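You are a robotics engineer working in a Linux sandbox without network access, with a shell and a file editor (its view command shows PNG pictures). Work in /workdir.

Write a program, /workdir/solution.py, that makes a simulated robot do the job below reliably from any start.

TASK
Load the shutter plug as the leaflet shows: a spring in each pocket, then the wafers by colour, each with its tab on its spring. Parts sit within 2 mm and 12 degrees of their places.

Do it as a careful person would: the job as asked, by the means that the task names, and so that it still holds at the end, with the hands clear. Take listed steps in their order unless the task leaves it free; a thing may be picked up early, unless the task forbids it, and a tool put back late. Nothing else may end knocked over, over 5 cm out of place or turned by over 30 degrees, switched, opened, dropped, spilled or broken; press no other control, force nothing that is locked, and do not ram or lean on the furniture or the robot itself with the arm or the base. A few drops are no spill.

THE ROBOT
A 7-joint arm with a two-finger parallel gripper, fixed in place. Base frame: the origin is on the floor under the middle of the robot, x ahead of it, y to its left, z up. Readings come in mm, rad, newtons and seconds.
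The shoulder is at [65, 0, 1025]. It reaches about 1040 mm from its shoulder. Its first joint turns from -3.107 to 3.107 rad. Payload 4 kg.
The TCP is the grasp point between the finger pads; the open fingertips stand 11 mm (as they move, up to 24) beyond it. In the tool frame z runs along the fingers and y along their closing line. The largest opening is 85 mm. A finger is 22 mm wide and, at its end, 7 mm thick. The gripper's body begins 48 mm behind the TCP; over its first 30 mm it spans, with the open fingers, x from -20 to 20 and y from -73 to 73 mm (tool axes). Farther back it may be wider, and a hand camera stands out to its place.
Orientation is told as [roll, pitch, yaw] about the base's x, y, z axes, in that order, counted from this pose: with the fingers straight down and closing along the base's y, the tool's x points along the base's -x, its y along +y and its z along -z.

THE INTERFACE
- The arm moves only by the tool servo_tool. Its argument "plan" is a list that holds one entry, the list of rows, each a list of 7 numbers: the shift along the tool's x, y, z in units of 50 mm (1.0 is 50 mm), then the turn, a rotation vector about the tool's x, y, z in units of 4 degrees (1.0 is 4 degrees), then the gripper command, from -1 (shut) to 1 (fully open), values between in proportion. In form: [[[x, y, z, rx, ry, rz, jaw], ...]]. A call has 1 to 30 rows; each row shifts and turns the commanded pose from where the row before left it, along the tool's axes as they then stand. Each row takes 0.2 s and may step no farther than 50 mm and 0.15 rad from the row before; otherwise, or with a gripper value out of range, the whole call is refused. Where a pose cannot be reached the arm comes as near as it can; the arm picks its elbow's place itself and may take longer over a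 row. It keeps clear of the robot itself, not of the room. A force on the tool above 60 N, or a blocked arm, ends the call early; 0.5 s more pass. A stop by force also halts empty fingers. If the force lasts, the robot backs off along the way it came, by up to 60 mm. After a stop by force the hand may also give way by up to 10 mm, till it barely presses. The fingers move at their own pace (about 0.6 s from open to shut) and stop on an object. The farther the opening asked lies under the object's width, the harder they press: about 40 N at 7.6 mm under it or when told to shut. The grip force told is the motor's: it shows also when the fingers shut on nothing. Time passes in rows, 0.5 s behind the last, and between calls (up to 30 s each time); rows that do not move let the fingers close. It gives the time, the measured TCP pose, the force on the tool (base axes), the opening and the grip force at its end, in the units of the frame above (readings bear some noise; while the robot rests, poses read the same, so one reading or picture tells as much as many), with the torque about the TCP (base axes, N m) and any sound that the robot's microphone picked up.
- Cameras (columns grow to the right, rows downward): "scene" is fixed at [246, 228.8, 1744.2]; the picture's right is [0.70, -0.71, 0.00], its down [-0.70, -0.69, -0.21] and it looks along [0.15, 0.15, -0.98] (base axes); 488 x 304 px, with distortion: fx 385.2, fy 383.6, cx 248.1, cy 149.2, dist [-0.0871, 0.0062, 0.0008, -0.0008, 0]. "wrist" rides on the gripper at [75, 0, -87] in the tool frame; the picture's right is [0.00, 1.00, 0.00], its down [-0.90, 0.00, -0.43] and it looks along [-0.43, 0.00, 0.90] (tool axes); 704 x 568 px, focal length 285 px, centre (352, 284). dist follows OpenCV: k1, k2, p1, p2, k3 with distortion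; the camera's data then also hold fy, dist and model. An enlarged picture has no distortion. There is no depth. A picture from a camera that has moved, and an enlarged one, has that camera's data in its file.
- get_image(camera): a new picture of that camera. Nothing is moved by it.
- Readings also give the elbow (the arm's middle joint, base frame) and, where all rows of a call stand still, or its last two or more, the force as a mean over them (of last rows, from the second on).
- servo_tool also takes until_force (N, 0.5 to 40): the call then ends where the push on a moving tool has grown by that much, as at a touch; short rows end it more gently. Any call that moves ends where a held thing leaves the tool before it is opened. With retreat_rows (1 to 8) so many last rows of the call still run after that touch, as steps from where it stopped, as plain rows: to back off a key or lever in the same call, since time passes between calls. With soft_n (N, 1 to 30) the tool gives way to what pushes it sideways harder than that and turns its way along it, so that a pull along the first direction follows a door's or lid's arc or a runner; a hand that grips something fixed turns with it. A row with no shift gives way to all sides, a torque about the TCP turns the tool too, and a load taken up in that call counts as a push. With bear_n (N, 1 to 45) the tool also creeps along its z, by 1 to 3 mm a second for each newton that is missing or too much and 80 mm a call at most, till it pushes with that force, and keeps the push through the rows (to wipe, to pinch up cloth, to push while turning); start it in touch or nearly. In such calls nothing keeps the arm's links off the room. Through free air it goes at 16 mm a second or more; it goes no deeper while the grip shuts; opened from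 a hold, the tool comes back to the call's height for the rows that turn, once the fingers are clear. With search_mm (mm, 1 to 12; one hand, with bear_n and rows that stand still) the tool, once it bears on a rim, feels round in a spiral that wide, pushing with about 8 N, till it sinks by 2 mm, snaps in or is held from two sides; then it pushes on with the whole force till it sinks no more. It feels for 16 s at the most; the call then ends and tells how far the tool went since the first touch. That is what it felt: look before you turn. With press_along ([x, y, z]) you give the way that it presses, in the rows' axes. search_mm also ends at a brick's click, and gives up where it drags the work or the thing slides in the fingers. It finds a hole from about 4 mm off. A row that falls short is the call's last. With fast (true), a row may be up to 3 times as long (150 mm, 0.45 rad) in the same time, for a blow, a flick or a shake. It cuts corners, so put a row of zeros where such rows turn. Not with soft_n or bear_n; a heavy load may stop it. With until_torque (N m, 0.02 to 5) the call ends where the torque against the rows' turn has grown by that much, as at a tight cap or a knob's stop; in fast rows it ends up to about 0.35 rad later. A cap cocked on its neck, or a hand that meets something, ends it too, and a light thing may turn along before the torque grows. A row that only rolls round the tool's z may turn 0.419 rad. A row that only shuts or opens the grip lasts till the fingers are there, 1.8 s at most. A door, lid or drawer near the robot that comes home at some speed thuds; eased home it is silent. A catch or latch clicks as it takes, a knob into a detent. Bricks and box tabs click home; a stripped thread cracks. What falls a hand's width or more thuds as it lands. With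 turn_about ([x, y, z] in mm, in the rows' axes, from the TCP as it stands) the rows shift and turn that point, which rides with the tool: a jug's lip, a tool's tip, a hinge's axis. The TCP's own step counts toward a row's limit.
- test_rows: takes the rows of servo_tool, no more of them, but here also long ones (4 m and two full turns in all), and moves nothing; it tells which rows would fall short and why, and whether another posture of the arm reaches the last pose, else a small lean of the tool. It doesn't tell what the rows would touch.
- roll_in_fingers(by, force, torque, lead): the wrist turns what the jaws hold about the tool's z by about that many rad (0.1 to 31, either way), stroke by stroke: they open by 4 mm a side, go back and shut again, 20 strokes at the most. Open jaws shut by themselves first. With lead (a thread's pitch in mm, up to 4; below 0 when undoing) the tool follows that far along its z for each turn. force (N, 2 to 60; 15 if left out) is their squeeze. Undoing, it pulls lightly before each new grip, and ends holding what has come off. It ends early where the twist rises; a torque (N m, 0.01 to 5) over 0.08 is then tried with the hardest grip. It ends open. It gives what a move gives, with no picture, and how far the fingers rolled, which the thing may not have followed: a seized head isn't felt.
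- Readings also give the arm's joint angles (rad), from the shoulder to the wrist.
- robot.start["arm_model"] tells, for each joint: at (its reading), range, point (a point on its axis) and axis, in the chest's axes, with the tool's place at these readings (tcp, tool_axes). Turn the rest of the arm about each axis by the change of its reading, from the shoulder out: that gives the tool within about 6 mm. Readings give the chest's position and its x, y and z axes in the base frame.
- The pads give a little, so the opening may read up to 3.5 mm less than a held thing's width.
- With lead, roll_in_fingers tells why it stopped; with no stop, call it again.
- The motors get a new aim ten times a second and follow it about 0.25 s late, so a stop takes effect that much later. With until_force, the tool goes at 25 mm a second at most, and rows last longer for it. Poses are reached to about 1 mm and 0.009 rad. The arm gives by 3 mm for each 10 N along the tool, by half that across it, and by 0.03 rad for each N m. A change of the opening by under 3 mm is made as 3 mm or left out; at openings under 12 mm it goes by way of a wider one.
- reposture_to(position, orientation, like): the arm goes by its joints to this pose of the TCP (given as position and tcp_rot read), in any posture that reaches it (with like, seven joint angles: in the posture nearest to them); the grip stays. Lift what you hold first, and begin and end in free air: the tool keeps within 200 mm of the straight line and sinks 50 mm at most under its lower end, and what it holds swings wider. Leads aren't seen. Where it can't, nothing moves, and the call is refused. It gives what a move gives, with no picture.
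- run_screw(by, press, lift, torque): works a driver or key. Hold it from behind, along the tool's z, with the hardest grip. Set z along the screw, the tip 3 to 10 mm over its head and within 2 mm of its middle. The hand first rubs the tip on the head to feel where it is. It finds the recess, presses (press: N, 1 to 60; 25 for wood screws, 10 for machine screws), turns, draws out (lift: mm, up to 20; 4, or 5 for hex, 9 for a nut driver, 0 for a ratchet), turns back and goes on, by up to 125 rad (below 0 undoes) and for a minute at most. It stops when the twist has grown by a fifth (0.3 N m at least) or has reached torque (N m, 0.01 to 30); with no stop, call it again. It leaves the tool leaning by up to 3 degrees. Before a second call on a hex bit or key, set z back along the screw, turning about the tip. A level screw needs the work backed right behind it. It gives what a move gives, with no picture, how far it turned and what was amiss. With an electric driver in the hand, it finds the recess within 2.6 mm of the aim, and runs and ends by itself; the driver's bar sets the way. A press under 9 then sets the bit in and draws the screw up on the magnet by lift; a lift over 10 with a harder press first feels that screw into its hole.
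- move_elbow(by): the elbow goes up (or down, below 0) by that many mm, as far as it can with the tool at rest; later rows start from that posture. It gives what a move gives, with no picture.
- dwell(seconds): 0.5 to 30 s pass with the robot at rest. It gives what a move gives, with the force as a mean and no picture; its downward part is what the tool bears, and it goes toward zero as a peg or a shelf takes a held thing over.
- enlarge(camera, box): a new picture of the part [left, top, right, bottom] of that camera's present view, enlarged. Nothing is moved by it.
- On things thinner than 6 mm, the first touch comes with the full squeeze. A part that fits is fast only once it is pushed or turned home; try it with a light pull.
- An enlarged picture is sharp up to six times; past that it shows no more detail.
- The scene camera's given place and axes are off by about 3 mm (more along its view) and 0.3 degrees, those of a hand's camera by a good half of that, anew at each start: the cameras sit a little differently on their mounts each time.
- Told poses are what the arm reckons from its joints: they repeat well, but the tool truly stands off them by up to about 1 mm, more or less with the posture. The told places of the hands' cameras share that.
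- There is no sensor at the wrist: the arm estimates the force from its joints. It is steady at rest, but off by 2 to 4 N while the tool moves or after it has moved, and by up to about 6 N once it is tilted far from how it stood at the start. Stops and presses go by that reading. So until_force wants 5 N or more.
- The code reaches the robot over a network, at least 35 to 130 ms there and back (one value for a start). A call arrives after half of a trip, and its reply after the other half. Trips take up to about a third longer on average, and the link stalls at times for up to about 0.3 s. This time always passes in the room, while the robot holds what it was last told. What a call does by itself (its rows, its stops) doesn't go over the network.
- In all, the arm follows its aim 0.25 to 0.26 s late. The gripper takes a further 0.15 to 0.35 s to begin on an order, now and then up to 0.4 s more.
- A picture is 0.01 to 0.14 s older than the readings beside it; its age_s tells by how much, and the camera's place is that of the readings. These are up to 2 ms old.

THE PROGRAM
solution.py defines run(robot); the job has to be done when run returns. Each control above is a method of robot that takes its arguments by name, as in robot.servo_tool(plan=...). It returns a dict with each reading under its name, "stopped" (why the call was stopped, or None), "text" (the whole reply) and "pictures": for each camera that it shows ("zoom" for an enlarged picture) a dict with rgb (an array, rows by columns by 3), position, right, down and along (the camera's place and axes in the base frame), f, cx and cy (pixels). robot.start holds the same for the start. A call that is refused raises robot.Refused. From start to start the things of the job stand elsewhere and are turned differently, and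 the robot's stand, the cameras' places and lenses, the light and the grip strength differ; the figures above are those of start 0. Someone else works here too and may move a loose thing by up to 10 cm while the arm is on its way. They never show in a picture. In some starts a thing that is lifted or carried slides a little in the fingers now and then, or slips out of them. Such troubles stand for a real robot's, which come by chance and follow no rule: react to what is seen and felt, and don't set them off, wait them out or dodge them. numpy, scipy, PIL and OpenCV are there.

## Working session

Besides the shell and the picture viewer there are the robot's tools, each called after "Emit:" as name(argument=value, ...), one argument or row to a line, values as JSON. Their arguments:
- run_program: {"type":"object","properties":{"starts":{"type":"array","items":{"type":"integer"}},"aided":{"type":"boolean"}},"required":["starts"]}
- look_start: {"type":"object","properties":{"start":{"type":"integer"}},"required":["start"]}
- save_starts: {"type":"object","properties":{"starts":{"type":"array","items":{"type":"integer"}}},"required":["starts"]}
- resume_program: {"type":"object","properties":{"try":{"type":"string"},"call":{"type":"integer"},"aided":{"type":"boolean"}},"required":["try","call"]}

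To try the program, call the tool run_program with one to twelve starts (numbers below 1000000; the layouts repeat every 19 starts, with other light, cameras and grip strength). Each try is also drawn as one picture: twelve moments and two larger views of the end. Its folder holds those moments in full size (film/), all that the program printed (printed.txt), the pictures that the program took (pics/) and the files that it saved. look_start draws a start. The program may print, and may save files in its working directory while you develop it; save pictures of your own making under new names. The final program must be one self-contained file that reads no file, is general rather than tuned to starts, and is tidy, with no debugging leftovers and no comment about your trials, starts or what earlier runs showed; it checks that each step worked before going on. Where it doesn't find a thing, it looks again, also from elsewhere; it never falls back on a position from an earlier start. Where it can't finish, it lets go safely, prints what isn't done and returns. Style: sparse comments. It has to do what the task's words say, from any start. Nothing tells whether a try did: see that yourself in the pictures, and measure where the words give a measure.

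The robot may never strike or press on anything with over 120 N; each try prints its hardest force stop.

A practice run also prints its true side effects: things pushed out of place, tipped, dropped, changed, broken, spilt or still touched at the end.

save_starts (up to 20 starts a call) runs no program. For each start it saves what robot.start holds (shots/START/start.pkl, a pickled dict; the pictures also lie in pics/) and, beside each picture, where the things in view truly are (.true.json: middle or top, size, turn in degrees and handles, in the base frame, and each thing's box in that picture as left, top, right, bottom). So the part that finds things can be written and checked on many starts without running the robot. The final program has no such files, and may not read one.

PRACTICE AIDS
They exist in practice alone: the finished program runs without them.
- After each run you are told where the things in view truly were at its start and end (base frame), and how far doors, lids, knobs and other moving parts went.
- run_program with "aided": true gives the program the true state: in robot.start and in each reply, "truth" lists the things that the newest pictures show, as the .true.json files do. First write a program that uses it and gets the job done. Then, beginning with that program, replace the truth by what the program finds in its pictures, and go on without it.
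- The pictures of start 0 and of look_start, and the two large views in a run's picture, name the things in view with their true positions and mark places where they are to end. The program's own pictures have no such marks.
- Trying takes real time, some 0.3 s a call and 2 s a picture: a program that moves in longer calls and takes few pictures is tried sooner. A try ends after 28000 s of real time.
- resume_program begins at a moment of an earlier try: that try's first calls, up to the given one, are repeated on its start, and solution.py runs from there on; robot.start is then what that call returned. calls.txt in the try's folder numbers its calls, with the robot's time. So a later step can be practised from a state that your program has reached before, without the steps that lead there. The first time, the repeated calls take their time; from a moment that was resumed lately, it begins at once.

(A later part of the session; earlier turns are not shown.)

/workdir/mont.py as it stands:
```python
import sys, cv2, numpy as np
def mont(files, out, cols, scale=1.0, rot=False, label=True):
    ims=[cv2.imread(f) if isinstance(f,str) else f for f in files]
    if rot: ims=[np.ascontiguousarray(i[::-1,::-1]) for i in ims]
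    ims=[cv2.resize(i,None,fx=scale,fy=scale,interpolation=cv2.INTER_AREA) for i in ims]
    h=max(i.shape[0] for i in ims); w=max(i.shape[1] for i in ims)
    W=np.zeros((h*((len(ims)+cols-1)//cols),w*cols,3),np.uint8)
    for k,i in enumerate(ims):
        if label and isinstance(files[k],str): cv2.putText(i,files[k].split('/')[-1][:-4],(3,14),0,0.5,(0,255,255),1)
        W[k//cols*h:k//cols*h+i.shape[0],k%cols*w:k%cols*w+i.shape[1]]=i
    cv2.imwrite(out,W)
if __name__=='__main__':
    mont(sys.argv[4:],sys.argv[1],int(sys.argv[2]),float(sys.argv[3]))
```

```bash
cd /workdir; cat src/c_arm.py; cat src/d_job.py; cat src/z_dev.py; cat see.py dv.py; ls src runs | head -120
```

```text
SHOULDER, HAND, REACH = np.array([65.0, 0, 1025]), 309.5, 722.0


def azimuth(point):
    return np.degrees(np.arctan2(point[1], point[0] - 60))


def stretch(p, R):
    """How far the wrist is from the shoulder, with the tool at this pose."""
    return np.linalg.norm(p - HAND * R[:, 2] - SHOULDER)


def within_reach(p, R, reach=REACH):
    """The place p, drawn in toward the robot as far as the arm needs."""
    wrist = p - HAND * R[:, 2] - SHOULDER
    excess = np.hypot(*wrist[:2]) - np.sqrt(reach ** 2 - wrist[2] ** 2)
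    return p - max(excess, 0) * unit(wrist * [1, 1, 0])


def jaw_for(gap):
    return gap / 42.5 - 1


class Missed(Exception):
    """A step did not work; it may be tried again."""


class Arm:
    """Moves the tool, keeps track of the commanded pose and takes pictures."""

    def __init__(self, robot):
        self.robot, self.mount, self.jaw = robot, CAM_AT, 1.0
        self.read(robot.start, sync=True)
        self.wide = robot.get_image(camera='wrist')['pictures']['wrist']

    def read(self, reply, sync=False):
        self.reply, self.gap = reply, reply['finger_gap']
        self.p = np.array(reply['position'], float)
        self.R = Rot.from_euler('xyz', reply['tcp_rot']).as_matrix() @ FLIP
        if sync or reply['stopped']:
            self.aim_p, self.aim_R = self.p.copy(), self.R.copy()

    def at(self, offset):
        return self.p + self.R @ np.asarray(offset, float)

    def yaw(self):
        return np.degrees(np.arctan2(-self.aim_R[0, 1], self.aim_R[1, 1]))

    def row(self, shift=(0, 0, 0), turn=(0, 0, 0)):
        shift, turn = np.round(shift, 1), np.round(turn, 1)
        self.aim_p = self.aim_p + self.aim_R @ shift
        self.aim_R = self.aim_R @ Rot.from_rotvec(turn, degrees=True).as_matrix()
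        return [float(v) for v in (*(shift / 50), *(turn / 4), self.jaw)]

    def send(self, rows, hold=2):
        rows = rows + [self.row()] * hold
        for k in range(0, len(rows), 30):
            self.read(self.robot.servo_tool(plan=[rows[k:k + 30]]))
            if self.reply['stopped']:
                raise Missed(self.reply['stopped'])

    def path(self, p, yaw=None, lean=0.0):
        p0, R0 = self.aim_p, self.aim_R
        turn, tilt = 0.0, np.zeros(3)
        if yaw is not None:
            # Turn the way round that keeps the last joint in its range.
            wrist = np.degrees(self.reply['joint angles'][6]) - 180 + azimuth(p0)
            now = wrist + wrap(self.yaw() - wrist)
            turn = azimuth(p) - 180 + wrap(yaw - azimuth(p) + 180) - now
            tilt = Rot.from_matrix(R0.T @ down(now, lean)).as_rotvec(degrees=True)
        count = int(np.ceil(max(1, np.linalg.norm(p - p0) / 45, np.hypot(turn, np.linalg.norm(tilt)) / 8)))
        rows = []
        for f in np.arange(1, count + 1) / count:
            R = rz(turn * f) @ R0 @ Rot.from_rotvec(tilt * f, degrees=True).as_matrix()
            rows.append(self.row(self.aim_R.T @ (p0 + (p - p0) * f - self.aim_p),
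                                 Rot.from_matrix(self.aim_R.T @ R).as_rotvec(degrees=True)))
        return rows

    def go(self, p, yaw=None, lean=0.0, over=None):
        """Moves through free air: straight, or up, across at no less than the height over, and down."""
        p, rows = np.asarray(p, float), []
        if over is not None:
            top = max(over, min(max(self.aim_p[2], p[2]), over + 170))
            if top - self.aim_p[2] > 2:
                rows += self.path(within_reach(np.append(self.aim_p[:2], top), self.aim_R)) + [self.row()]
            if top - p[2] > 2:
                rows += self.path(within_reach(np.append(p[:2], top), down(yaw, lean)), yaw, lean) + [self.row()]
                yaw = None
        for _ in range(3):
            self.send(rows + self.path(p, yaw, lean), 2)
            rows = []
            if self.astray():
                self.send([], 5)
            if self.astray():
                self.send(self.path(self.p))
                raise Missed('the arm did not get there')
            off = self.R.T @ (self.p - self.aim_p)
            twist = Rot.from_matrix(self.aim_R.T @ self.R).as_rotvec()
            self.aim_p = self.aim_p + self.R @ (off - off.clip(-0.5, 0.5))
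            self.aim_R = self.aim_R @ Rot.from_rotvec(twist - twist.clip(-0.0045, 0.0045)).as_matrix()
            if np.linalg.norm(self.p - p) < 1.6:
                break

    def astray(self):
        return np.linalg.norm(self.p - self.aim_p) > 4 or Rot.from_matrix(self.aim_R.T @ self.R).magnitude() > 0.03

    def shift(self, x, y, z, step=3, hold=2):
        """A slow move by whole millimetres along the tool's axes; gives how far it fell short."""
        before, way = self.p, np.array([x, y, z], float)
        count = int(np.ceil(abs(way).max() / step))
        marks = np.round(way * np.arange(count + 1)[:, None] / count)
        self.send([self.row(d) for d in np.diff(marks, axis=0)], hold)
        return way - self.R.T @ (self.p - before)

    def align(self, offset, goal):
        """Brings a point of the tool to the goal, level with it to a tenth of a millimetre.

        The motors take whole millimetres, so the rest is made by a short rise with the tool tilted.
        """
        before = self.p
        self.send([self.row((0.5, 0.5, 0.5))], 3)
        rows = [self.row(np.where(self.R.T @ (self.p - before) > 0.5, 0.2, -0.2))]
        for _ in range(3):
            miss = self.R.T @ (goal - self.at(offset))
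            if not rows and abs(miss[:2]).max() < 0.25 and abs(miss[2]) < 0.75:
                break
            whole = np.round(miss)
            tilt = np.round(2 * np.degrees((miss - whole)[:2] / 10)) / 2
            turn = np.array([tilt[1], -tilt[0], 0])
            rows += [self.row((0, 0, -4)), self.row(turn=turn), self.row((0, 0, -10)), self.row(turn=-turn),
                     self.row(whole * [1, 1, 0]), self.row((0, 0, 10)), self.row((0, 0, 4 + whole[2]))]
            self.send(rows, 3)
            rows = []
        self.aim_p = self.p.copy()

    def lower(self, *steps):
        """Goes on along the fingers step by step; False as soon as something holds the tool up."""
        short = 0.0
        for step in steps:
            short += self.shift(0, 0, step)[2]
            log('lower', step, round(short, 1), self.p, self.reply['contact_force'])  #D
            if short > 1.3:
                return False
        return True

    def grip(self, gap):
        self.jaw = jaw_for(gap)
        self.send([], 6)

    def look(self, point=None, width=118):
        """A picture from the hand camera; with a point, enlarged round it."""
        if point is None:
            pic = self.robot.get_image(camera='wrist')['pictures']['wrist']
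        else:
            pic = self.zoom(self.R.T @ (point - self.p), width)
        return View(pic, self.at(self.mount), self.R @ CAM_AXES)

    def zoom(self, offset, width):
        size = np.array(self.wide['rgb'].shape[1::-1])
        box = np.round(width * size / size[0])
        corner = np.clip(np.round(View(self.wide, self.mount, CAM_AXES).px(offset) - box / 2), 0, size - box)
        reply = self.robot.enlarge(camera='wrist', box=[int(v) for v in (*corner, *(corner + box))])
        return reply['pictures']['zoom']


CODE = ('copper', 'brass', 'steel', 'steel', 'copper', 'brass')
SPRING_ORDER = (0, 2, 4, 1, 3, 5)
BENCH, HIGH_LOOK, TILE_LOOK, CLOSE_LOOK = 740.0, 390.0, 250.0, 190.0
AJAR = 14.0
TILES = ((-100, 20), (-260, 20), (-260, -100), (-100, -100), (-100, -200), (60, -200), (60, -90), (-260, -200),
         (60, 20), (-400, 20), (-400, -100), (-260, 130), (220, -90), (220, 20), (220, -200))


class Unfinished(Exception):
    """The job cannot go on."""


class Job:
    def __init__(self, robot):
        self.robot, self.arm = robot, Arm(robot)
        self.bench, self.spots, self.tiles_seen = BENCH, [], 0
        self.rack, self.metals = None, {}

    def place(self, x, y, z):
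        return self.plug + rz(self.yaw) @ [x, y, z]

    def move(self, point, offset, yaw, lean=0.0):
        """Takes a point of the tool over everything on the bench to the given place."""
        turning = abs(wrap(yaw - self.arm.yaw())) > 10 or lean
        self.arm.go(point - down(yaw, lean) @ offset, yaw, lean, self.bench + (130 if turning else 100))

    def look_down(self, point, height, yaw, width=118):
        camera = np.append(point[:2], self.bench + height)
        self.move(within_reach(camera - down(yaw) @ self.arm.mount, down(yaw)), np.zeros(3), yaw)
        return self.arm.look(point if width else None, width)

    def overview(self, x=0, y=70):
        self.arm.jaw = 1.0
        tag('over')  #D
        view = self.look_down(self.place(x, y, 0), HIGH_LOOK, self.yaw - 90, None)
        return view, Map(view, self.place(0, 0, -AXIS_HEIGHT), self.yaw, (420, 260), 1.5)

    def find_plug(self):
        arm, scene = self.arm, self.robot.get_image(camera='scene')['pictures']['scene']
        middle = scene['position'] + scene['along'] * (BENCH - scene['position'][2]) / scene['along'][2]
        middle[2] = BENCH + 300
        heading = azimuth(middle)
        if abs(arm.reply['joint angles'][2]) > 0.6:
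            try:
                arm.read(self.robot.reposture_to(position=[380, 300, 1040], orientation=[0, 0, -1.57],
                                                 like=[0.75, 0.3, 0, 1.5, 0, 1.35, 0.8]), sync=True)
            except self.robot.Refused:
                pass
        arm.jaw = -1.0
        for x, y in ((0, 0), (120, 0), (-100, 0), (0, 200), (0, -200)):
            arm.go(within_reach(middle + rz(heading) @ [x, y, 0], FLIP), heading - 180)
            if arm.jaw < 0:
                mount, share, _ = find_mount(arm.zoom([11, 0, 10], 118))
                log('mount', mount, share)  #D
                if share < 0.6:
                    continue
                arm.mount = mount
                arm.grip(85)
            for ring in blue_spots(arm.look(), BENCH)[:4]:
                view = arm.look(ring)
                self.plug, self.yaw, share = fit_plug(view, *rough_plug(view, ring), 12)
                log('plug', self.plug, self.yaw, share)  #D
                if share > 0.6:
                    return
        raise Unfinished('the plug was not found')

    def measure_plug(self, yaw, reach=45):
        """Fits the plug from close by, with the hand turned as it will work there."""
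        fits = []
        self.move(self.place(0, 0, 40), [10, 0, TIP], yaw)
        for height in (36, 24):
            self.arm.go(self.place(0, 0, height) - self.arm.R @ [10, 0, TIP])
            tag('plug')  #D
            fits.append(fit_plug(self.arm.look(self.place(0, 0, 10)), self.plug, self.yaw, reach))
            log('fit', fits[-1])  #D
        fits = [fit for fit in fits if fit[2] > 0.55]
        if not fits:
            raise Missed('the plug is not where it was')
        self.plug, self.yaw = np.mean([fit[0] for fit in fits], axis=0), np.mean([fit[1] for fit in fits])
        self.bench = self.plug[2] - AXIS_HEIGHT

    def follow_plug(self, view, slots):
        plug, _, share = fit_plug(view, self.plug, self.yaw, 0, slots, 20.0)
        log('follow', (plug - self.plug) @ rz(self.yaw), share)  #D
        if share > 0.55:
            self.plug[:2] = plug[:2]

    def learn_bench(self):
        _, flat = self.overview()
        self.wood = Wood(flat.rgb[flat.away(self.place(0, -60, 0)) < 130])
        self.leaflet_room = room_map(flat, leaflet_area(flat, self.wood))

    def next_spot(self):
        """The next place that may hold a spring; looks over more of the bench when none is known."""
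        while not self.spots:
            rounds, k = divmod(self.tiles_seen, len(TILES))
            if rounds == 3:
                raise Unfinished('no more springs were found')
            self.tiles_seen += 1
            point = self.place(TILES[k][0] + 30 * rounds, TILES[k][1] - 20 * rounds, -AXIS_HEIGHT)
            if self.leaflet_room(point)[0] < -60:
                continue
            tag('tile')  #D
            view = self.look_down(point, TILE_LOOK, self.yaw - 90, 264)
            for score, spot in spring_spots(view, self.bench, self.wood):
                log('spot', round(score, 2), (spot - self.plug) @ rz(self.yaw))  #D
                if (abs((spot - self.plug) @ rz(self.yaw))[:2] > [51, 33]).any():
                    self.spots.append(spot)
        return self.spots.pop(0)

    def best_grip(self, view, centre, yaws, x):
        """(room, yaw) of the grip that leaves the open fingers most room, with the spring at x in the tool."""
        flat = Map(view, np.append(centre[:2], self.bench), 0, 36, 0.25)
        things = cv2.morphologyEx(self.wood.other(flat).astype(np.uint8), cv2.MORPH_OPEN, flat.disc(6)) > 0
        for spot in self.spots:
            things |= flat.away(spot) < 4
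        room = room_map(flat, things & (flat.away(centre) > 3))
        fingers = np.array([(u - x, v, 0) for u in np.arange(-11, 11.1, 2) for v in np.arange(-15, 15.1, 2)])
        grips = [(min(room(centre + fingers @ down(yaw).T).min(), 4), yaw) for yaw in yaws
                 if self.leaflet_room(centre + down(yaw) @ [100 - x, 0, 0])[0] > -25]
        if not grips:
            raise Missed('the leaflet is in the way')
        return max(grips, key=lambda grip: grip[0] - 0.004 * abs(wrap(grip[1] - self.yaw)))

    def fetch_spring(self):
        """Takes up a spring by its top; gives its foot's place in the tool."""
        arm = self.arm
        while True:
            spot = self.next_spot()
            arm.jaw = jaw_for(AJAR)
            tag('spring')  #D
            view = self.look_down(spot, CLOSE_LOOK, self.yaw - 90)
            top, clear = ring_at(view, np.append(spot[:2], self.bench + 10.2), 7)
            centre, yaw, score = coil_at(view, np.append(spot[:2], self.bench + 2), 7, self.wood)
            log('ring', (top - self.plug) @ rz(self.yaw), clear, 'coil', centre, yaw, score)  #D
            if clear > 0.3:
                break
        foot = top - 10.2 * UP
        room, yaw = self.best_grip(view, foot, self.yaw + np.arange(0, 360, 3), 7.5)
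        log('grip', room, yaw)  #D
        back = 4 if room < 2.5 else 0
        offset = np.array([np.clip(8.5 - room, 7.5, 9.3) + back, 0, TIP + 6.5])
        self.move(foot + 20 * UP, offset, yaw)
        arm.align(offset, foot + 16 * UP)
        if not arm.lower(6, 10):
            raise Missed('something is in the way of the fingers')
        if back:
            arm.shift(back, 0, 0)
        held = arm.R.T @ (foot - arm.p) * [1, 0, 1]
        arm.grip(0)
        log('held', held, arm.gap)  #D
        self.check_hold(4.0)
        arm.shift(0, 0, -15, 5, 0)
        return held

    def check_hold(self, width):
        if abs(self.arm.gap - width) > 0.8:
            raise Missed('the fingers do not hold the part')

    def seat_spring(self, slot, held):
        """Lowers the spring just outside its pocket, draws it in against the pocket's wall and lets it down."""
        arm, side = self.arm, side_of(slot)
        goal = lambda: self.place((slot - 2.5) * PITCH, side * (POCKET_Y + 1.7), 13.9)
        self.move(goal() + 14 * UP, held, self.yaw)
        self.check_hold(4.0)
        tag('held')  #D
        self.follow_plug(arm.look(self.place(0, 0, 10), 130), range(6))
        arm.align(held, goal())
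        log('slot', slot, (arm.at(held) - self.plug) @ rz(self.yaw))  #D
        if not arm.lower(6):
            raise Missed('the spring does not go into its pocket')
        arm.shift(0, -2 * side, 0)
        if not arm.lower(3):
            raise Missed('the spring does not go into its pocket')
        arm.grip(AJAR)
        arm.shift(0, 0, -20, 5, 0)

    def springs_in(self):
        tag('check')  #D
        view = self.look_down(self.place(0, 0, 9), CLOSE_LOOK, self.yaw, 140)
        plug, yaw, share = fit_plug(view, self.plug, self.yaw, 15, stiff=20.0)
        if share < 0.5:
            raise Missed('the plug is not where it was')
        tops = [plug + rz(yaw) @ [(slot - 2.5) * PITCH, side_of(slot) * POCKET_Y, 9.2] for slot in range(6)]
        log('pockets', share, np.array([pocket_shine(view, top) for top in tops]))  #D
        return [pocket_shine(view, top) > -0.3 for top in tops]

    def load_springs(self):
        for _ in range(20):
            try:
                filled = self.springs_in()
                empty = [slot for slot in SPRING_ORDER if not filled[slot]]
                if not empty:
                    return
                self.seat_spring(empty[0], self.fetch_spring())
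            except Missed as miss:
                self.recover(miss)
        raise Unfinished('not all springs are in their pockets')

    def recover(self, miss):
        log('MISSED', miss, self.arm.p, self.arm.gap)  #D
        self.arm.shift(0, 0, -20, 5)
        tag('missed'); self.arm.look(self.arm.at([5, 0, 35]), 200)  #D
        if 1.0 < self.arm.gap < 5.0:
            raise Unfinished('a part is still held')

    def find_rack(self):
        for x, y in ((80, 40), (120, 130), (80, -60), (-120, 40)):
            view, _ = self.overview(x, y)
            self.rack = find_rack(view, self.place(80, -40, RACK_HEIGHT - AXIS_HEIGHT), self.wood)
            log('rack', self.rack)  #D
            if self.rack:
                centre, yaw = self.rack[:2]
                self.rack = centre, self.yaw + (yaw - self.yaw + 90) % 180 - 90
                return
        raise Unfinished('the wafer rack was not found')

    def find_wafer(self, metal, side):
        """(top, yaw of the hand) for a wafer of this metal, so that its tab comes to that side of the plug."""
        if self.rack is None:
            self.find_rack()
        self.arm.jaw = jaw_for(AJAR)
        for k in sorted(range(6), key=lambda k: self.metals.get(k) != metal):
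            if self.metals.get(k, metal) != metal:
                continue
            centre, yaw = self.rack
            along = [(k - 2.5) * RACK_PITCH, 0, WAFER_TOP - RACK_HEIGHT]
            top = centre + rz(yaw) @ along
            tag('wafer')  #D
            found = wafer_from_above(self.look_down(top, CLOSE_LOOK, yaw - 90), top, yaw)
            log('wafer', k, found)  #D
            self.metals[k] = found and found[3]
            if found:
                top, yaw, tab = found[:3]
                self.rack = top - rz(yaw) @ along, yaw
                if self.metals[k] == metal and tab:
                    self.metals[k] = None
                    return top, yaw - 90 * side * tab
        self.rack, self.metals = None, {}
        raise Missed(f'no {metal} wafer was found')

    def fetch_wafer(self, slot):
        """Takes up the slot's wafer by its faces; gives the place of its lower end in the tool."""
        arm, offset = self.arm, np.array([6.0, 0, TIP - 5])
        top, yaw = self.find_wafer(CODE[slot], side_of(slot))
        self.move(top + 14 * UP, offset, yaw)
        arm.align(offset, top + 10 * UP)
        tag('pre'); arm.look(top - 4 * UP)  #D
        if not arm.lower(7, 3):
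            raise Missed('something is in the way of the fingers')
        held = arm.R.T @ (top - 22 * UP - arm.p) * [1, 0, 1]
        arm.grip(0)
        log('held', held, arm.gap)  #D
        self.check_hold(2.0)
        arm.shift(0, 0, -15, 3, 0)
        tag('wlift'); arm.look(arm.at(held))  #D
        return held

    def seat_wafer(self, slot, held):
        arm = self.arm
        goal = lambda: self.place((slot - 2.5) * PITCH, 0, 13.5)
        self.move(goal() + 8 * UP, held, self.yaw - 90)
        self.check_hold(2.0)
        tag('wheld')  #D
        self.follow_plug(arm.look(self.place((slot - 2.5) * PITCH, 0, 10)), range(slot, 6))
        for across, along in ((0, 0), (0.6, 0), (-0.6, 0), (0, 0.5), (0, -0.5), (1.2, 0), (-1.2, 0)):
            arm.align(held + [across, along, 0], goal())
            log('slot', slot, across, along, (arm.at(held) - self.plug) @ rz(self.yaw))  #D
            if arm.lower(4, 3, 4, 3):
                arm.grip(AJAR)
                arm.shift(0, 0, -20, 5, 0)
                return
            log('blocked at', (arm.at(held) - self.plug) @ rz(self.yaw))  #D
            arm.shift(0, 0, -round((goal()[2] - arm.at(held)[2]) + 2))
            tag('wblock'); arm.look(self.place((slot - 2.5) * PITCH, 0, 10))  #D
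            self.check_hold(2.0)
        raise Missed('the wafer does not go into its slot')

    def load_wafers(self):
        self.measure_plug(self.yaw - 90, 20)
        for slot in range(6):
            for _ in range(5):
                try:
                    self.seat_wafer(slot, self.fetch_wafer(slot))
                    self.arm.go(self.place((slot - 2.5) * PITCH, 0, 36) - self.arm.R @ [6, 0, TIP]); tag('wcheck'); self.arm.look(self.place(0, 0, 10))  #D
                    break
                except Missed as miss:
                    self.recover(miss)
            else:
                raise Unfinished(f'wafer {slot + 1} is not in its slot')

    def work(self):
        self.find_plug()
        self.learn_bench()
        self.measure_plug(self.yaw)
        self.load_springs()
        self.load_wafers()
        tag('end'); self.look_down(self.place(0, 0, 9), CLOSE_LOOK, self.yaw - 90)  #D
        self.move(self.place(0, 0, 40), [10, 0, TIP], self.yaw); tag('end'); self.arm.look(self.place(0, 0, 10))  #D


def run(robot):
    job = Job(robot)
    try:
        job.work()
    except (Missed, Unfinished) as problem:
        print('Not done:', problem)
    job.arm.go(job.arm.p + 100 * UP)


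import sys, pickle, traceback, time
_tag = ['v']; _n = [0]
def tag(t): _tag[0] = t
def log(*a): print(*a)
_zoom, _look, _run = Arm.zoom, Arm.look, run
def _look2(self, *a, **k):
    v = _look(self, *a, **k); _n[0] += 1
    name = _tag[0] if _tag[0] != 'v' else sys._getframe(1).f_code.co_name; _tag[0] = 'v'
    name = f'v{_n[0]:03d}_{name}'
    cv2.imwrite(name + '.png', v.rgb[..., ::-1].astype(np.uint8))
    pickle.dump(dict(f=v.f[0], cx=v.c[0] + .5, cy=v.c[1] + .5, at=v.at, axes=v.axes, p=self.p, R=self.R, mount=self.mount, gap=self.gap), open(name + '.pkl', 'wb'))
    print(f'      [{name} t={self.reply["t"]}]')
    return v
Arm.look = _look2
_read = Arm.read
def _read2(self, reply, sync=False):
    _read(self, reply, sync)
    if reply['stopped']: print('   STOP', reply['t'], reply['stopped'], reply['position'], reply['finger_gap'])
Arm.read = _read2
def run(robot):
    out = sys.stdout; sys.stdout = open('log.txt', 'w', buffering=1); np.set_printoptions(suppress=True, precision=2, linewidth=200, legacy='1.25')
    t0 = time.time()
    try: _run(robot)
    except Exception: traceback.print_exc(file=sys.stdout); out.write('CRASH\n')
    print('real time', time.time() - t0); sys.stdout = out
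import glob, numpy as np
exec(open('/workdir/src/a_head.py').read()+open('/workdir/src/b_see.py').read())
from ld import *
import dv
def V(f):
    d=dv.view(f); v=View(d,d['at'],d['axes']); v.d=d; return v
def mid(v,z): return v.lift(v.at+v.ray([352,284]),z)
np.set_printoptions(suppress=True,precision=2,linewidth=200,legacy='1.25')
import sys
from ld import *
def view(f):
    import importlib
    d=load(f[:-4]+'.pkl'); d['rgb']=cv2.imread(f[:-4]+'.png')[...,::-1]; return d
if __name__=='__main__':
    # run pattern cols w h scale
    r,pat,cols,w,h,s=sys.argv[1:7]; fs=sorted(f for p in pat.split(',') for f in glob.glob(f'/workdir/runs/{r}/v*_{p}.png'))
    a,b=(int(sys.argv[7]),int(sys.argv[8])) if len(sys.argv)>7 else (0,999)
    fs=[f for f in fs if a<=int(f.split('/')[-1][1:4])<=b]
    mont([lab(crop(cv2.imread(f),int(w),int(h),float(s)),f.split('/')[-2].split('start')[1]+':'+f.split('/')[-1][1:-4][:12]) for f in fs],'/tmp/a.png',int(cols))
runs:
001_start0
003_start1
004_start1
005_start0
005_start2
005_start20
005_start3
005_start4
005_start5
005_start6
005_start7
005_start8
005_start9
006_start2
007_start2
008_start2
009_start2
010_start0
011_start0
012_start2
013_start2
014_start1
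015_start1
016_start10
016_start2
016_start8
017_start11
017_start12
017_start13
017_start14
017_start15
017_start16
017_start17
017_start18
018_start1
019_start10
020_start10
020_start8
021_start10
021_start8
022_start10
022_start12
023_start10
023_start12
023_start13
023_start8

src:
a_head.py
b_see.py
c_arm.py
d_job.py
x_grip.py
x_test.py
z_dev.py
```

View /workdir/start0/pics/000_scene.png

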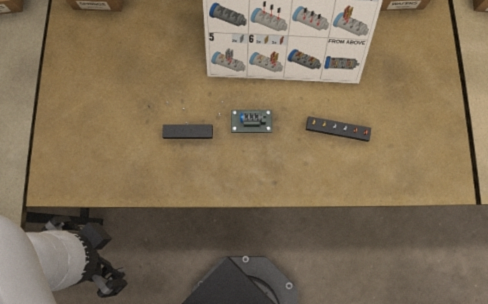

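```bash
cd /workdir; cat src/x_grip.py; cat ld.py; ls runs/020_start10 | head -100; cat runs/020_start10/log.txt | head -220
```

```text
def work(self):
    a = self.arm
    self.find_plug(); tag('fing0'); a.grip(0); a.look(a.at([11, 0, 10])); self.learn_bench(); self.measure_plug(self.yaw - 90); self.find_rack()
    for k in range(6):
        x, depth = 4, 9
        centre, yaw = self.rack
        top = centre + rz(yaw) @ [(k - 2.5) * RACK_PITCH, 0, 15]; a.jaw = jaw_for(14)
        found = wafer_from_above(self.look_down(top, CLOSE_LOOK, yaw - 90), top, yaw); log('wafer', k, found and found[3])
        if not found: continue
        top, yaw = found[:2]; offset = np.array([x, 0, TIP - depth])
        self.move(top + 18 * UP, offset, yaw - 90); a.align(offset, top + 14 * UP); a.shift(0, 0, 14)
        phase = 'lift'
        try:
            a.grip(0); t0 = a.reply['t']; log('gap', a.gap, a.reply['grasp_force'], t0)
            a.shift(0, 0, -40, 3); tag('w0'); a.look(a.at([5, 0, 28]))
            for phase in (['still', 'slow', 'fast'] * 2)[k % 3:k % 3 + 3]:
                t0 = a.reply['t']
                for rep in range(3):
                    if phase == 'still': a.send([], 28)
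                    if phase == 'slow': a.send([a.row((-4, 0, 0)) for _ in range(14)] + [a.row((4, 0, 0)) for _ in range(14)], 0)
                    if phase == 'fast': a.send([a.row((s * 45, 0, 0)) for _ in range(4) for s in (-1, -1, -1, 0, 1, 1, 1)], 0)
                    log(phase, a.gap)
                tag('w1'); a.look(a.at([5, 0, 28]))
            a.go(top + [0, 0, 25] + rz(yaw) @ [0, -45, 0] - a.R @ offset)
        except Missed as m:
            log('MISSED', phase, a.reply['t'] - t0, m)
        a.grip(14); a.go(a.p + 30 * UP)
Job.work = work
import pickle, glob, numpy as np, cv2, json
from mont import mont
def load(f): return pickle.load(open(f,'rb'))
def bgr(f): 
    p=load(f) if isinstance(f,str) else f
    return np.ascontiguousarray(p['rgb'][...,::-1])
def lab(im,t): im=im.copy(); cv2.putText(im,str(t),(3,16),0,0.55,(0,255,255),1); return im
def crop(im,w,h,s=1,du=0,dv=0):
    H,W=im.shape[:2]; return cv2.resize(im[H//2+dv-h//2:H//2+dv+h//2,W//2+du-w//2:W//2+du+w//2],None,fx=s,fy=s,interpolation=cv2.INTER_CUBIC)
def runs(*n): return sorted([d for k in n for d in glob.glob(f'/workdir/runs/{k:03d}_start*')],key=lambda d:int(d.split('start')[-1]))
calls.txt
film
film.png
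log.txt
pics
printed.txt
solution.py
v001_find_plug.pkl
v001_find_plug.png
v002_find_plug.pkl
v002_find_plug.png
v003_over.pkl
v003_over.png
v004_plug.pkl
v004_plug.png
v005_plug.pkl
v005_plug.png
v006_check.pkl
v006_check.png
v007_tile.pkl
v007_tile.png
v008_spring.pkl
v008_spring.png
v009_held.pkl
v009_held.png
v010_check.pkl
v010_check.png
v011_spring.pkl
v011_spring.png
v012_held.pkl
v012_held.png
v013_check.pkl
v013_check.png
v014_tile.pkl
v014_tile.png
v015_tile.pkl
v015_tile.png
v016_spring.pkl
v016_spring.png
v017_held.pkl
v017_held.png
v018_check.pkl
v018_check.png
v019_spring.pkl
v019_spring.png
v020_held.pkl
v020_held.png
v021_check.pkl
v021_check.png
v022_tile.pkl
v022_tile.png
v023_spring.pkl
v023_spring.png
v024_held.pkl
v024_held.png
v025_check.pkl
v025_check.png
v026_spring.pkl
v026_spring.png
v027_held.pkl
v027_held.png
v028_check.pkl
v028_check.png
v029_plug.pkl
v029_plug.png
v030_plug.pkl
v030_plug.png
v031_over.pkl
v031_over.png
v032_over.pkl
v032_over.png
v033_over.pkl
v033_over.png
v034_wafer.pkl
v034_wafer.png
v035_wafer.pkl
v035_wafer.png
v036_wafer.pkl
v036_wafer.png
v037_wafer.pkl
v037_wafer.png
v038_wafer.pkl
v038_wafer.png
v039_pre.pkl
v039_pre.png
v040_wlift.pkl
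v040_wlift.png
v041_wheld.pkl
v041_wheld.png
v042_wcheck.pkl
v042_wcheck.png
v043_wafer.pkl
v043_wafer.png
v044_pre.pkl
v044_pre.png
v045_wlift.pkl
v045_wlift.png
v046_missed.pkl
v046_missed.png
v047_wafer.pkl
mount [ 75.9   -0.15 -89.72] 0.9036144578313253
      [v001_find_plug t=8.2]
      [v002_find_plug t=8.2]
plug [496.07 386.57 775.36] -44.82237077993934 1.0
      [v003_over t=10.2]
      [v004_plug t=16.4]
fit (array([495.  , 389.02, 776.85]), -44.83125168557907, 0.9316939890710383)
      [v005_plug t=17.9]
fit (array([494.79, 389.04, 777.33]), -44.74801388605885, 0.9180327868852459)
      [v006_check t=20.0]
pockets 1.0 [-0.58 -0.77 -0.62 -0.78 -0.65 -0.85]
      [v007_tile t=24.3]
spot 0.21 [-63.31 -56.42 -28.  ]
spot 0.2 [-175.32    5.36  -28.  ]
      [v008_spring t=28.9]
ring [-64.78 -54.83 -25.8 ] 0.7934295 coil [410.21 392.54 743.09] 90 0.037095267325639725
grip 4 -44.78963278581896
lower 6 0.2 [415.2 390.3 781.1] [0.0, 1.1, 0.0]
lower 10 0.3 [415.7 390.9 771.2] [0.6, 1.5, 1.6]
held [ 7.19 -0.   30.13] 4.0
      [v009_held t=50.6]
follow [ 0.34  0.1  -0.  ] 0.5294117647058824
slot 0 [-15.98   9.44  14.02]
lower 6 -0.1 [494.6 401.4 815.1] [1.8, 2.3, 1.0]
lower 3 -0.2 [493.9 400.2 812.1] [-0.6, 1.5, 1.3]
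      [v010_check t=70.0]
pockets 0.9726775956284153 [ 0.34 -0.74 -0.58 -0.72 -0.67 -0.82]
      [v011_spring t=72.1]
ring [-175.66    6.72  -25.8 ] 0.83028907 coil [377.24 519.8  743.09] 45 0.038531601428985596
grip 4 -2.7896327858189593
lower 6 0.1 [382.4 517.7 781.4] [1.2, 1.8, 2.1]
lower 10 -0.2 [381.8 517.2 771.1] [-0.5, 1.5, 1.6]
held [ 6.91  0.   30.  ] 4.0
      [v012_held t=95.5]
follow [ 0.18 -0.15 -0.18] 0.7595628415300546
slot 2 [-3.34  9.29 13.53]
lower 6 -0.1 [504.  392.6 814.5] [0.2, 0.0, 0.3]
lower 3 -0.1 [502.8 391.4 811.8] [0.6, 0.8, 0.3]
      [v013_check t=112.2]
pockets 0.9644808743169399 [ 0.32 -0.73  0.16 -0.78 -0.69 -0.81]
      [v014_tile t=116.6]
      [v015_tile t=118.7]
spot 0.22 [-241.6   -95.38  -28.  ]
spot 0.2 [-201.99 -111.4   -28.  ]
      [v016_spring t=123.1]
ring [-241.94  -94.93  -25.8 ] 0.63064283 coil [259.55 491.77 743.09] 0 0.03680302947759628
grip 4 -44.78963278581896
lower 6 0.4 [261.5 486.1 782.2] [-1.0, 0.7, 1.1]
lower 10 -0.2 [261.5 485.9 771.6] [-0.8, 0.4, 0.8]
held [ 7.82  0.   30.53] 4.0
      [v017_held t=145.6]
follow [ 0.01 -0.16 -0.04] 0.9016393442622951
slot 4 [ 9.53  9.42 13.5 ]
lower 6 0.1 [513.3 382.5 815.2] [-1.3, -0.9, 2.2]
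lower 3 -0.1 [512.3 381.4 812.3] [1.4, 2.3, 1.7]
      [v018_check t=162.3]
pockets 0.9590163934426229 [ 0.35 -0.72  0.16 -0.81  0.4  -0.8 ]
      [v019_spring t=164.9]
ring [-203.25 -110.9   -25.8 ] 0.8940597 coil [272.33 449.95 743.09] 90 0.038200050592422485
grip 4 -44.78963278581896
lower 6 -0.2 [278.  448.1 781.4] [0.7, 1.8, 1.1]
lower 10 -0.4 [277.9 448.4 771.2] [1.1, 2.3, 0.9]
held [ 7.24 -0.   30.11] 4.0
      [v020_held t=181.6]
follow [-0.15  0.14 -0.  ] 0.6253443526170799
slot 1 [-9.88 -9.4  14.13]
lower 6 -0.5 [486.6 383.8 814.8] [-1.3, 0.6, 0.1]
lower 3 0.3 [488.1 385.3 811.8] [-1.0, 2.0, 1.1]
      [v021_check t=195.7]
pockets 0.9508196721311475 [ 0.35  0.05  0.2  -0.76  0.32 -0.83]
      [v022_tile t=200.0]
spot 0.23 [ -68.53 -117.85  -28.  ]
spot 0.19 [-138.06 -117.13  -28.  ]
      [v023_spring t=204.6]
ring [ -69.04 -117.68  -25.8 ] 0.8268659 coil [366.14 353.97 743.09] 0 0.03797709196805954
grip 4 -44.78963278581896
lower 6 -0.4 [368.3 348.2 780.6] [2.7, 1.4, 1.8]
lower 10 0.2 [368.4 348.6 771.2] [2.3, 0.2, 1.2]
held [ 7.65 -0.   30.13] 4.0
      [v024_held t=226.2]
follow [0.07 0.02 0.01] 0.7650273224043715
slot 3 [ 3.45 -9.52 14.15]
lower 6 -0.3 [495.8 374.4 815.1] [0.3, 2.6, 0.4]
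lower 3 -0.1 [497.3 375.9 812.4] [-1.3, 1.7, 1.4]
      [v025_check t=242.8]
pockets 0.9426229508196722 [ 0.38  0.01  0.21  0.11  0.35 -0.82]
      [v026_spring t=245.2]
ring [-137.91 -116.14  -25.8 ] 0.64435786 coil [317.45 405.87 743.09] 45 0.036926522850990295
grip 4 -44.78963278581896
lower 6 0.2 [320.4 397.8 781.6] [-2.0, 1.6, 2.1]
lower 10 0.4 [321.  398.6 771.8] [-1.8, 3.0, 1.5]
held [ 7.58 -0.   30.73] 4.0
      [v027_held t=264.7]
follow [-0.2   0.04  0.06] 0.8661202185792349
slot 5 [16.07 -9.28 14.32]
lower 6 -0.1 [505.5 365.7 816. ] [0.0, 1.4, 0.5]
lower 3 -0.1 [506.7 366.8 812.8] [0.3, 1.4, 1.7]
      [v028_check t=278.8]
pockets 0.9371584699453552 [0.36 0.04 0.22 0.14 0.33 0.2 ]
      [v029_plug t=284.6]
fit (array([494.94, 388.81, 776.87]), -44.85976309892843, 0.8691588785046729)
      [v030_plug t=286.1]
fit (array([494.55, 388.8 , 777.06]), -44.89528292072684, 0.8476190476190476)
      [v031_over t=289.0]
rack None
      [v032_over t=291.3]
rack None
      [v033_over t=294.3]
rack (array([645.21, 242.01, 759.96]), 138.0)
      [v034_wafer t=297.3]
wafer 0 (array([592.66, 292.26, 774.96]), -43.01478447715124, 1, 'brass', {'score': 0.3357650935649872, 'share': 0.6527777777777778, 'top': array([166.99, 133.96,  46.19], dtype=float32), 'neutral': array([76.28, 76.58, 68.36], dtype=float32)})
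      [v035_wafer t=298.9]
wafer 1 (array([613.33, 273.18, 774.96]), -42.044334527066944, 1, 'brass', {'score': 0.34799134731292725, 'share': 0.6111111111111112, 'top': array([169.24, 135.61,  46.31], dtype=float32), 'neutral': array([74.67, 74.91, 66.61], dtype=float32)})
      [v036_wafer t=300.4]
wafer 2 (array([633.95, 254.28, 774.96]), -42.094624578953315, 1, 'steel', {'score': 0.34250301122665405, 'share': 0.6111111111111112, 'top': array([144.31, 147.82, 131.27], dtype=float32), 'neutral': array([76.24, 76.79, 69.18], dtype=float32)})
      [v037_wafer t=302.1]
wafer 3 (array([654.56, 235.23, 774.96]), -42.53092043671038, 1, 'steel', {'score': 0.34568697214126587, 'share': 0.7777777777777778, 'top': array([141.67, 145.  , 129.27], dtype=float32), 'neutral': array([76.77, 77.34, 69.77], dtype=float32)})
      [v038_wafer t=303.6]
wafer 4 (array([675.27, 216.36, 774.96]), -42.10988014268304, 1, 'copper', {'score': 0.34763506054878235, 'share': 0.7083333333333334, 'top': array([159.5 ,  81.78,  39.71], dtype=float32), 'neutral': array([74.91, 74.78, 66.62], dtype=float32)})
      [v039_pre t=312.7]
lower 7 0.6 [671.3 211.7 796.9] [1.1, 0.3, 1.7]
lower 3 0.6 [671.4 211.6 793.9] [0.8, 1.5, 0.9]
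held [ 5.96 -0.   40.97] 2.0
      [v040_wlift t=320.0]
      [v041_wheld t=322.8]
follow [0.1  0.08 0.39] 0.7111111111111111
slot 0 0 0 [-16.11   0.17  13.58]
lower 4 -0.4 [479.3 396.2 827.1] [0.3, 1.0, 0.2]
lower 3 -0.3 [479.1 396.  824.2] [0.0, 2.7, 1.6]
lower 4 0.0 [479.2 395.9 820.5] [1.0, 3.9, 0.8]
lower 3 0.0 [479.3 395.6 817.5] [1.1, 2.3, 1.7]
      [v042_wcheck t=340.3]
      [v043_wafer t=347.0]
wafer 0 (array([591.8 , 291.86, 774.95]), -42.05887825327884, 1, 'brass', {'score': 0.34367993474006653, 'share': 0.7083333333333334, 'top': array([138.76, 108.38,  36.27], dtype=float32), 'neutral': array([61.85, 61.84, 53.78], dtype=float32)})
      [v044_pre t=353.4]
lower 7 -0.4 [596.4 295.9 796.3] [-0.3, 0.6, -0.2]
lower 3 0.2 [596.4 295.9 793.9] [0.4, 1.2, -1.2]
held [ 6.08  0.   40.95] 2.0
      [v045_wlift t=360.4]
   STOP 366.4 stopped in row 26: the held thing left the tool; the commanded pose is now the measured one [485.7, 389.4, 871.1] 0.0
MISSED stopped in row 26: the held thing left the tool; the commanded pose is now the measured one [485.7 389.4 871.1] 0.0
      [v046_missed t=368.2]
      [v047_wafer t=374.5]
wafer 1 (array([612.83, 272.81, 774.95]), -42.290175446645854, 1, 'brass', {'score': 0.3354020118713379, 'share': 0.6666666666666666, 'top': array([144.98, 112.92,  38.18], dtype=float32), 'neutral': array([63.82, 64.05, 55.91], dtype=float32)})
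      [v048_pre t=383.7]
lower 7 0.2 [616.9 277.6 796.6] [1.7, 0.2, 3.1]
lower 3 0.1 [616.9 277.5 793.5] [-0.1, 0.9, 0.8]
held [ 6.21 -0.   40.55] 2.0
      [v049_wlift t=390.9]
      [v050_wheld t=397.9]
follow [ 0.24 -0.19 -0.  ] 0.8622047244094488
slot 1 0 0 [-9.92  0.01 14.09]
lower 4 0.1 [483.7 391.2 827.7] [1.0, 1.5, 2.2]
lower 3 0.1 [483.7 391.2 824.7] [0.3, 2.4, 1.8]
lower 4 -0.7 [483.7 391.4 819.9] [-0.7, 2.9, 0.5]
lower 3 0.0 [483.8 391.  817.6] [-0.3, 1.5, 0.1]
      [v051_wcheck t=412.6]
      [v052_wafer t=415.2]
wafer 2 (array([634.01, 254.51, 774.95]), -42.68150783001377, 1, 'steel', {'score': 0.34787389636039734, 'share': 0.5833333333333334, 'top': array([134.83, 137.91, 122.24], dtype=float32), 'neutral': array([72.38, 72.86, 65.6 ], dtype=float32)})
      [v053_pre t=421.7]
lower 7 0.2 [630.3 249.9 797.1] [0.5, 0.9, 1.5]
lower 3 0.3 [630.5 249.8 794.2] [0.5, 1.3, 0.7]
held [ 5.84 -0.   41.25] 2.0
   STOP 428.9 stopped in row 5: the held thing left the tool; the commanded pose is now the measured one [630.7, 250.2, 809.6] 0.0
MISSED stopped in row 5: the held thing left the tool; the commanded pose is now the measured one [630.7 250.2 809.6] 0.0
      [v054_missed t=430.7]
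      [v055_wafer t=432.8]
wafer 3 (array([654.38, 235.32, 774.95]), -42.56062355436866, 1, 'steel', {'score': 0.3437404930591583, 'share': 0.5694444444444444, 'top': array([148.83, 152.54, 136.09], dtype=float32), 'neutral': array([81.66, 82.26, 74.28], dtype=float32)})
      [v056_pre t=439.2]
lower 7 -0.3 [650.5 230.4 796.2] [0.4, 1.1, 0.1]
lower 3 -0.3 [650.8 230.6 793.2] [0.0, -0.7, -0.9]
held [ 5.82 -0.   40.26] 2.0
   STOP 445.9 stopped in row 5: the held thing left the tool; the commanded pose is now the measured one [650.6, 230.7, 806.8] 0.0
MISSED stopped in row 5: the held thing left the tool; the commanded pose is now the measured one [650.6 230.7 806.8] 0.0
      [v057_missed t=447.8]
      [v058_wafer t=449.8]
wafer 5 (array([695.63, 197.68, 774.95]), -42.11905509331762, 1, 'copper', {'score': 0.3478274643421173, 'share': 0.6944444444444444, 'top': array([158.02,  81.42,  39.25], dtype=float32), 'neutral': array([74.75, 74.65, 66.54], dtype=float32)})
MISSED no steel wafer was found [644.2 141.7 842. ] 14.0
      [v059_missed t=451.9]
      [v060_over t=455.2]
rack (array([645.37, 243.69, 759.96]), 138.0)
      [v061_wafer t=458.3]
wafer 0 None
      [v062_wafer t=459.8]
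wafer 1 None
      [v063_wafer t=461.3]
wafer 2 (array([662.11, 282.3 , 774.96]), -43.123475835454926, -1, 'brass', {'score': 0.2835751175880432, 'share': 0.0, 'top': array([136.  , 119.41,  78.73], dtype=float32), 'neutral': array([69.68, 70.17, 62.98], dtype=float32)})
      [v064_wafer t=463.0]
wafer 3 None
      [v065_wafer t=464.5]
wafer 4 None
      [v066_wafer t=466.0]
wafer 5 None
MISSED no steel wafer was found [671.  169.6 841. ] 14.0
      [v067_missed t=468.1]
      [v068_over t=471.6]
rack None
      [v069_over t=474.0]
rack None
      [v070_over t=476.9]
rack (array([643.37, 243.69, 759.96]), 138.0)
      [v071_wafer t=480.0]
wafer 0 None
      [v072_wafer t=481.5]
wafer 1 None
      [v073_wafer t=483.0]
wafer 2 (array([636.77, 256.6 , 774.97]), -42.46635099509654, 1, 'steel', {'score': 0.26690196990966797, 'share': 0.6111111111111112, 'top': array([109.82, 111.57,  96.17], dtype=float32), 'neutral': array([77.41, 77.94, 70.18], dtype=float32)})
      [v074_pre t=494.7]
lower 7 0.3 [633.  252.3 796.9] [0.8, 2.9, -0.3]
lower 3 0.1 [632.8 252.4 793.7] [-0.6, 4.4, 1.8]
held [ 5.95 -0.   40.71] 2.0
      [v075_wlift t=501.7]
   STOP 504.2 stopped in row 8: the held thing left the tool; the commanded pose is now the measured one [487.8, 386.0, 839.4] 0.0
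MISSED stopped in row 8: the held thing left the tool; the commanded pose is now the measured one [487.8 386.  839.4] 0.0
      [v076_missed t=506.1]
Not done: wafer 3 is not in its slot
real time 279.7623324394226
```

```bash
cd /workdir; python3 dv.py 020_start10 pre,wlift,wheld,wcheck 4 400 500 1 39 56; python3 -c "
import cv2; print(cv2.imread('/tmp/a.png').shape)"
```

```text
(1500, 1600, 3)
```

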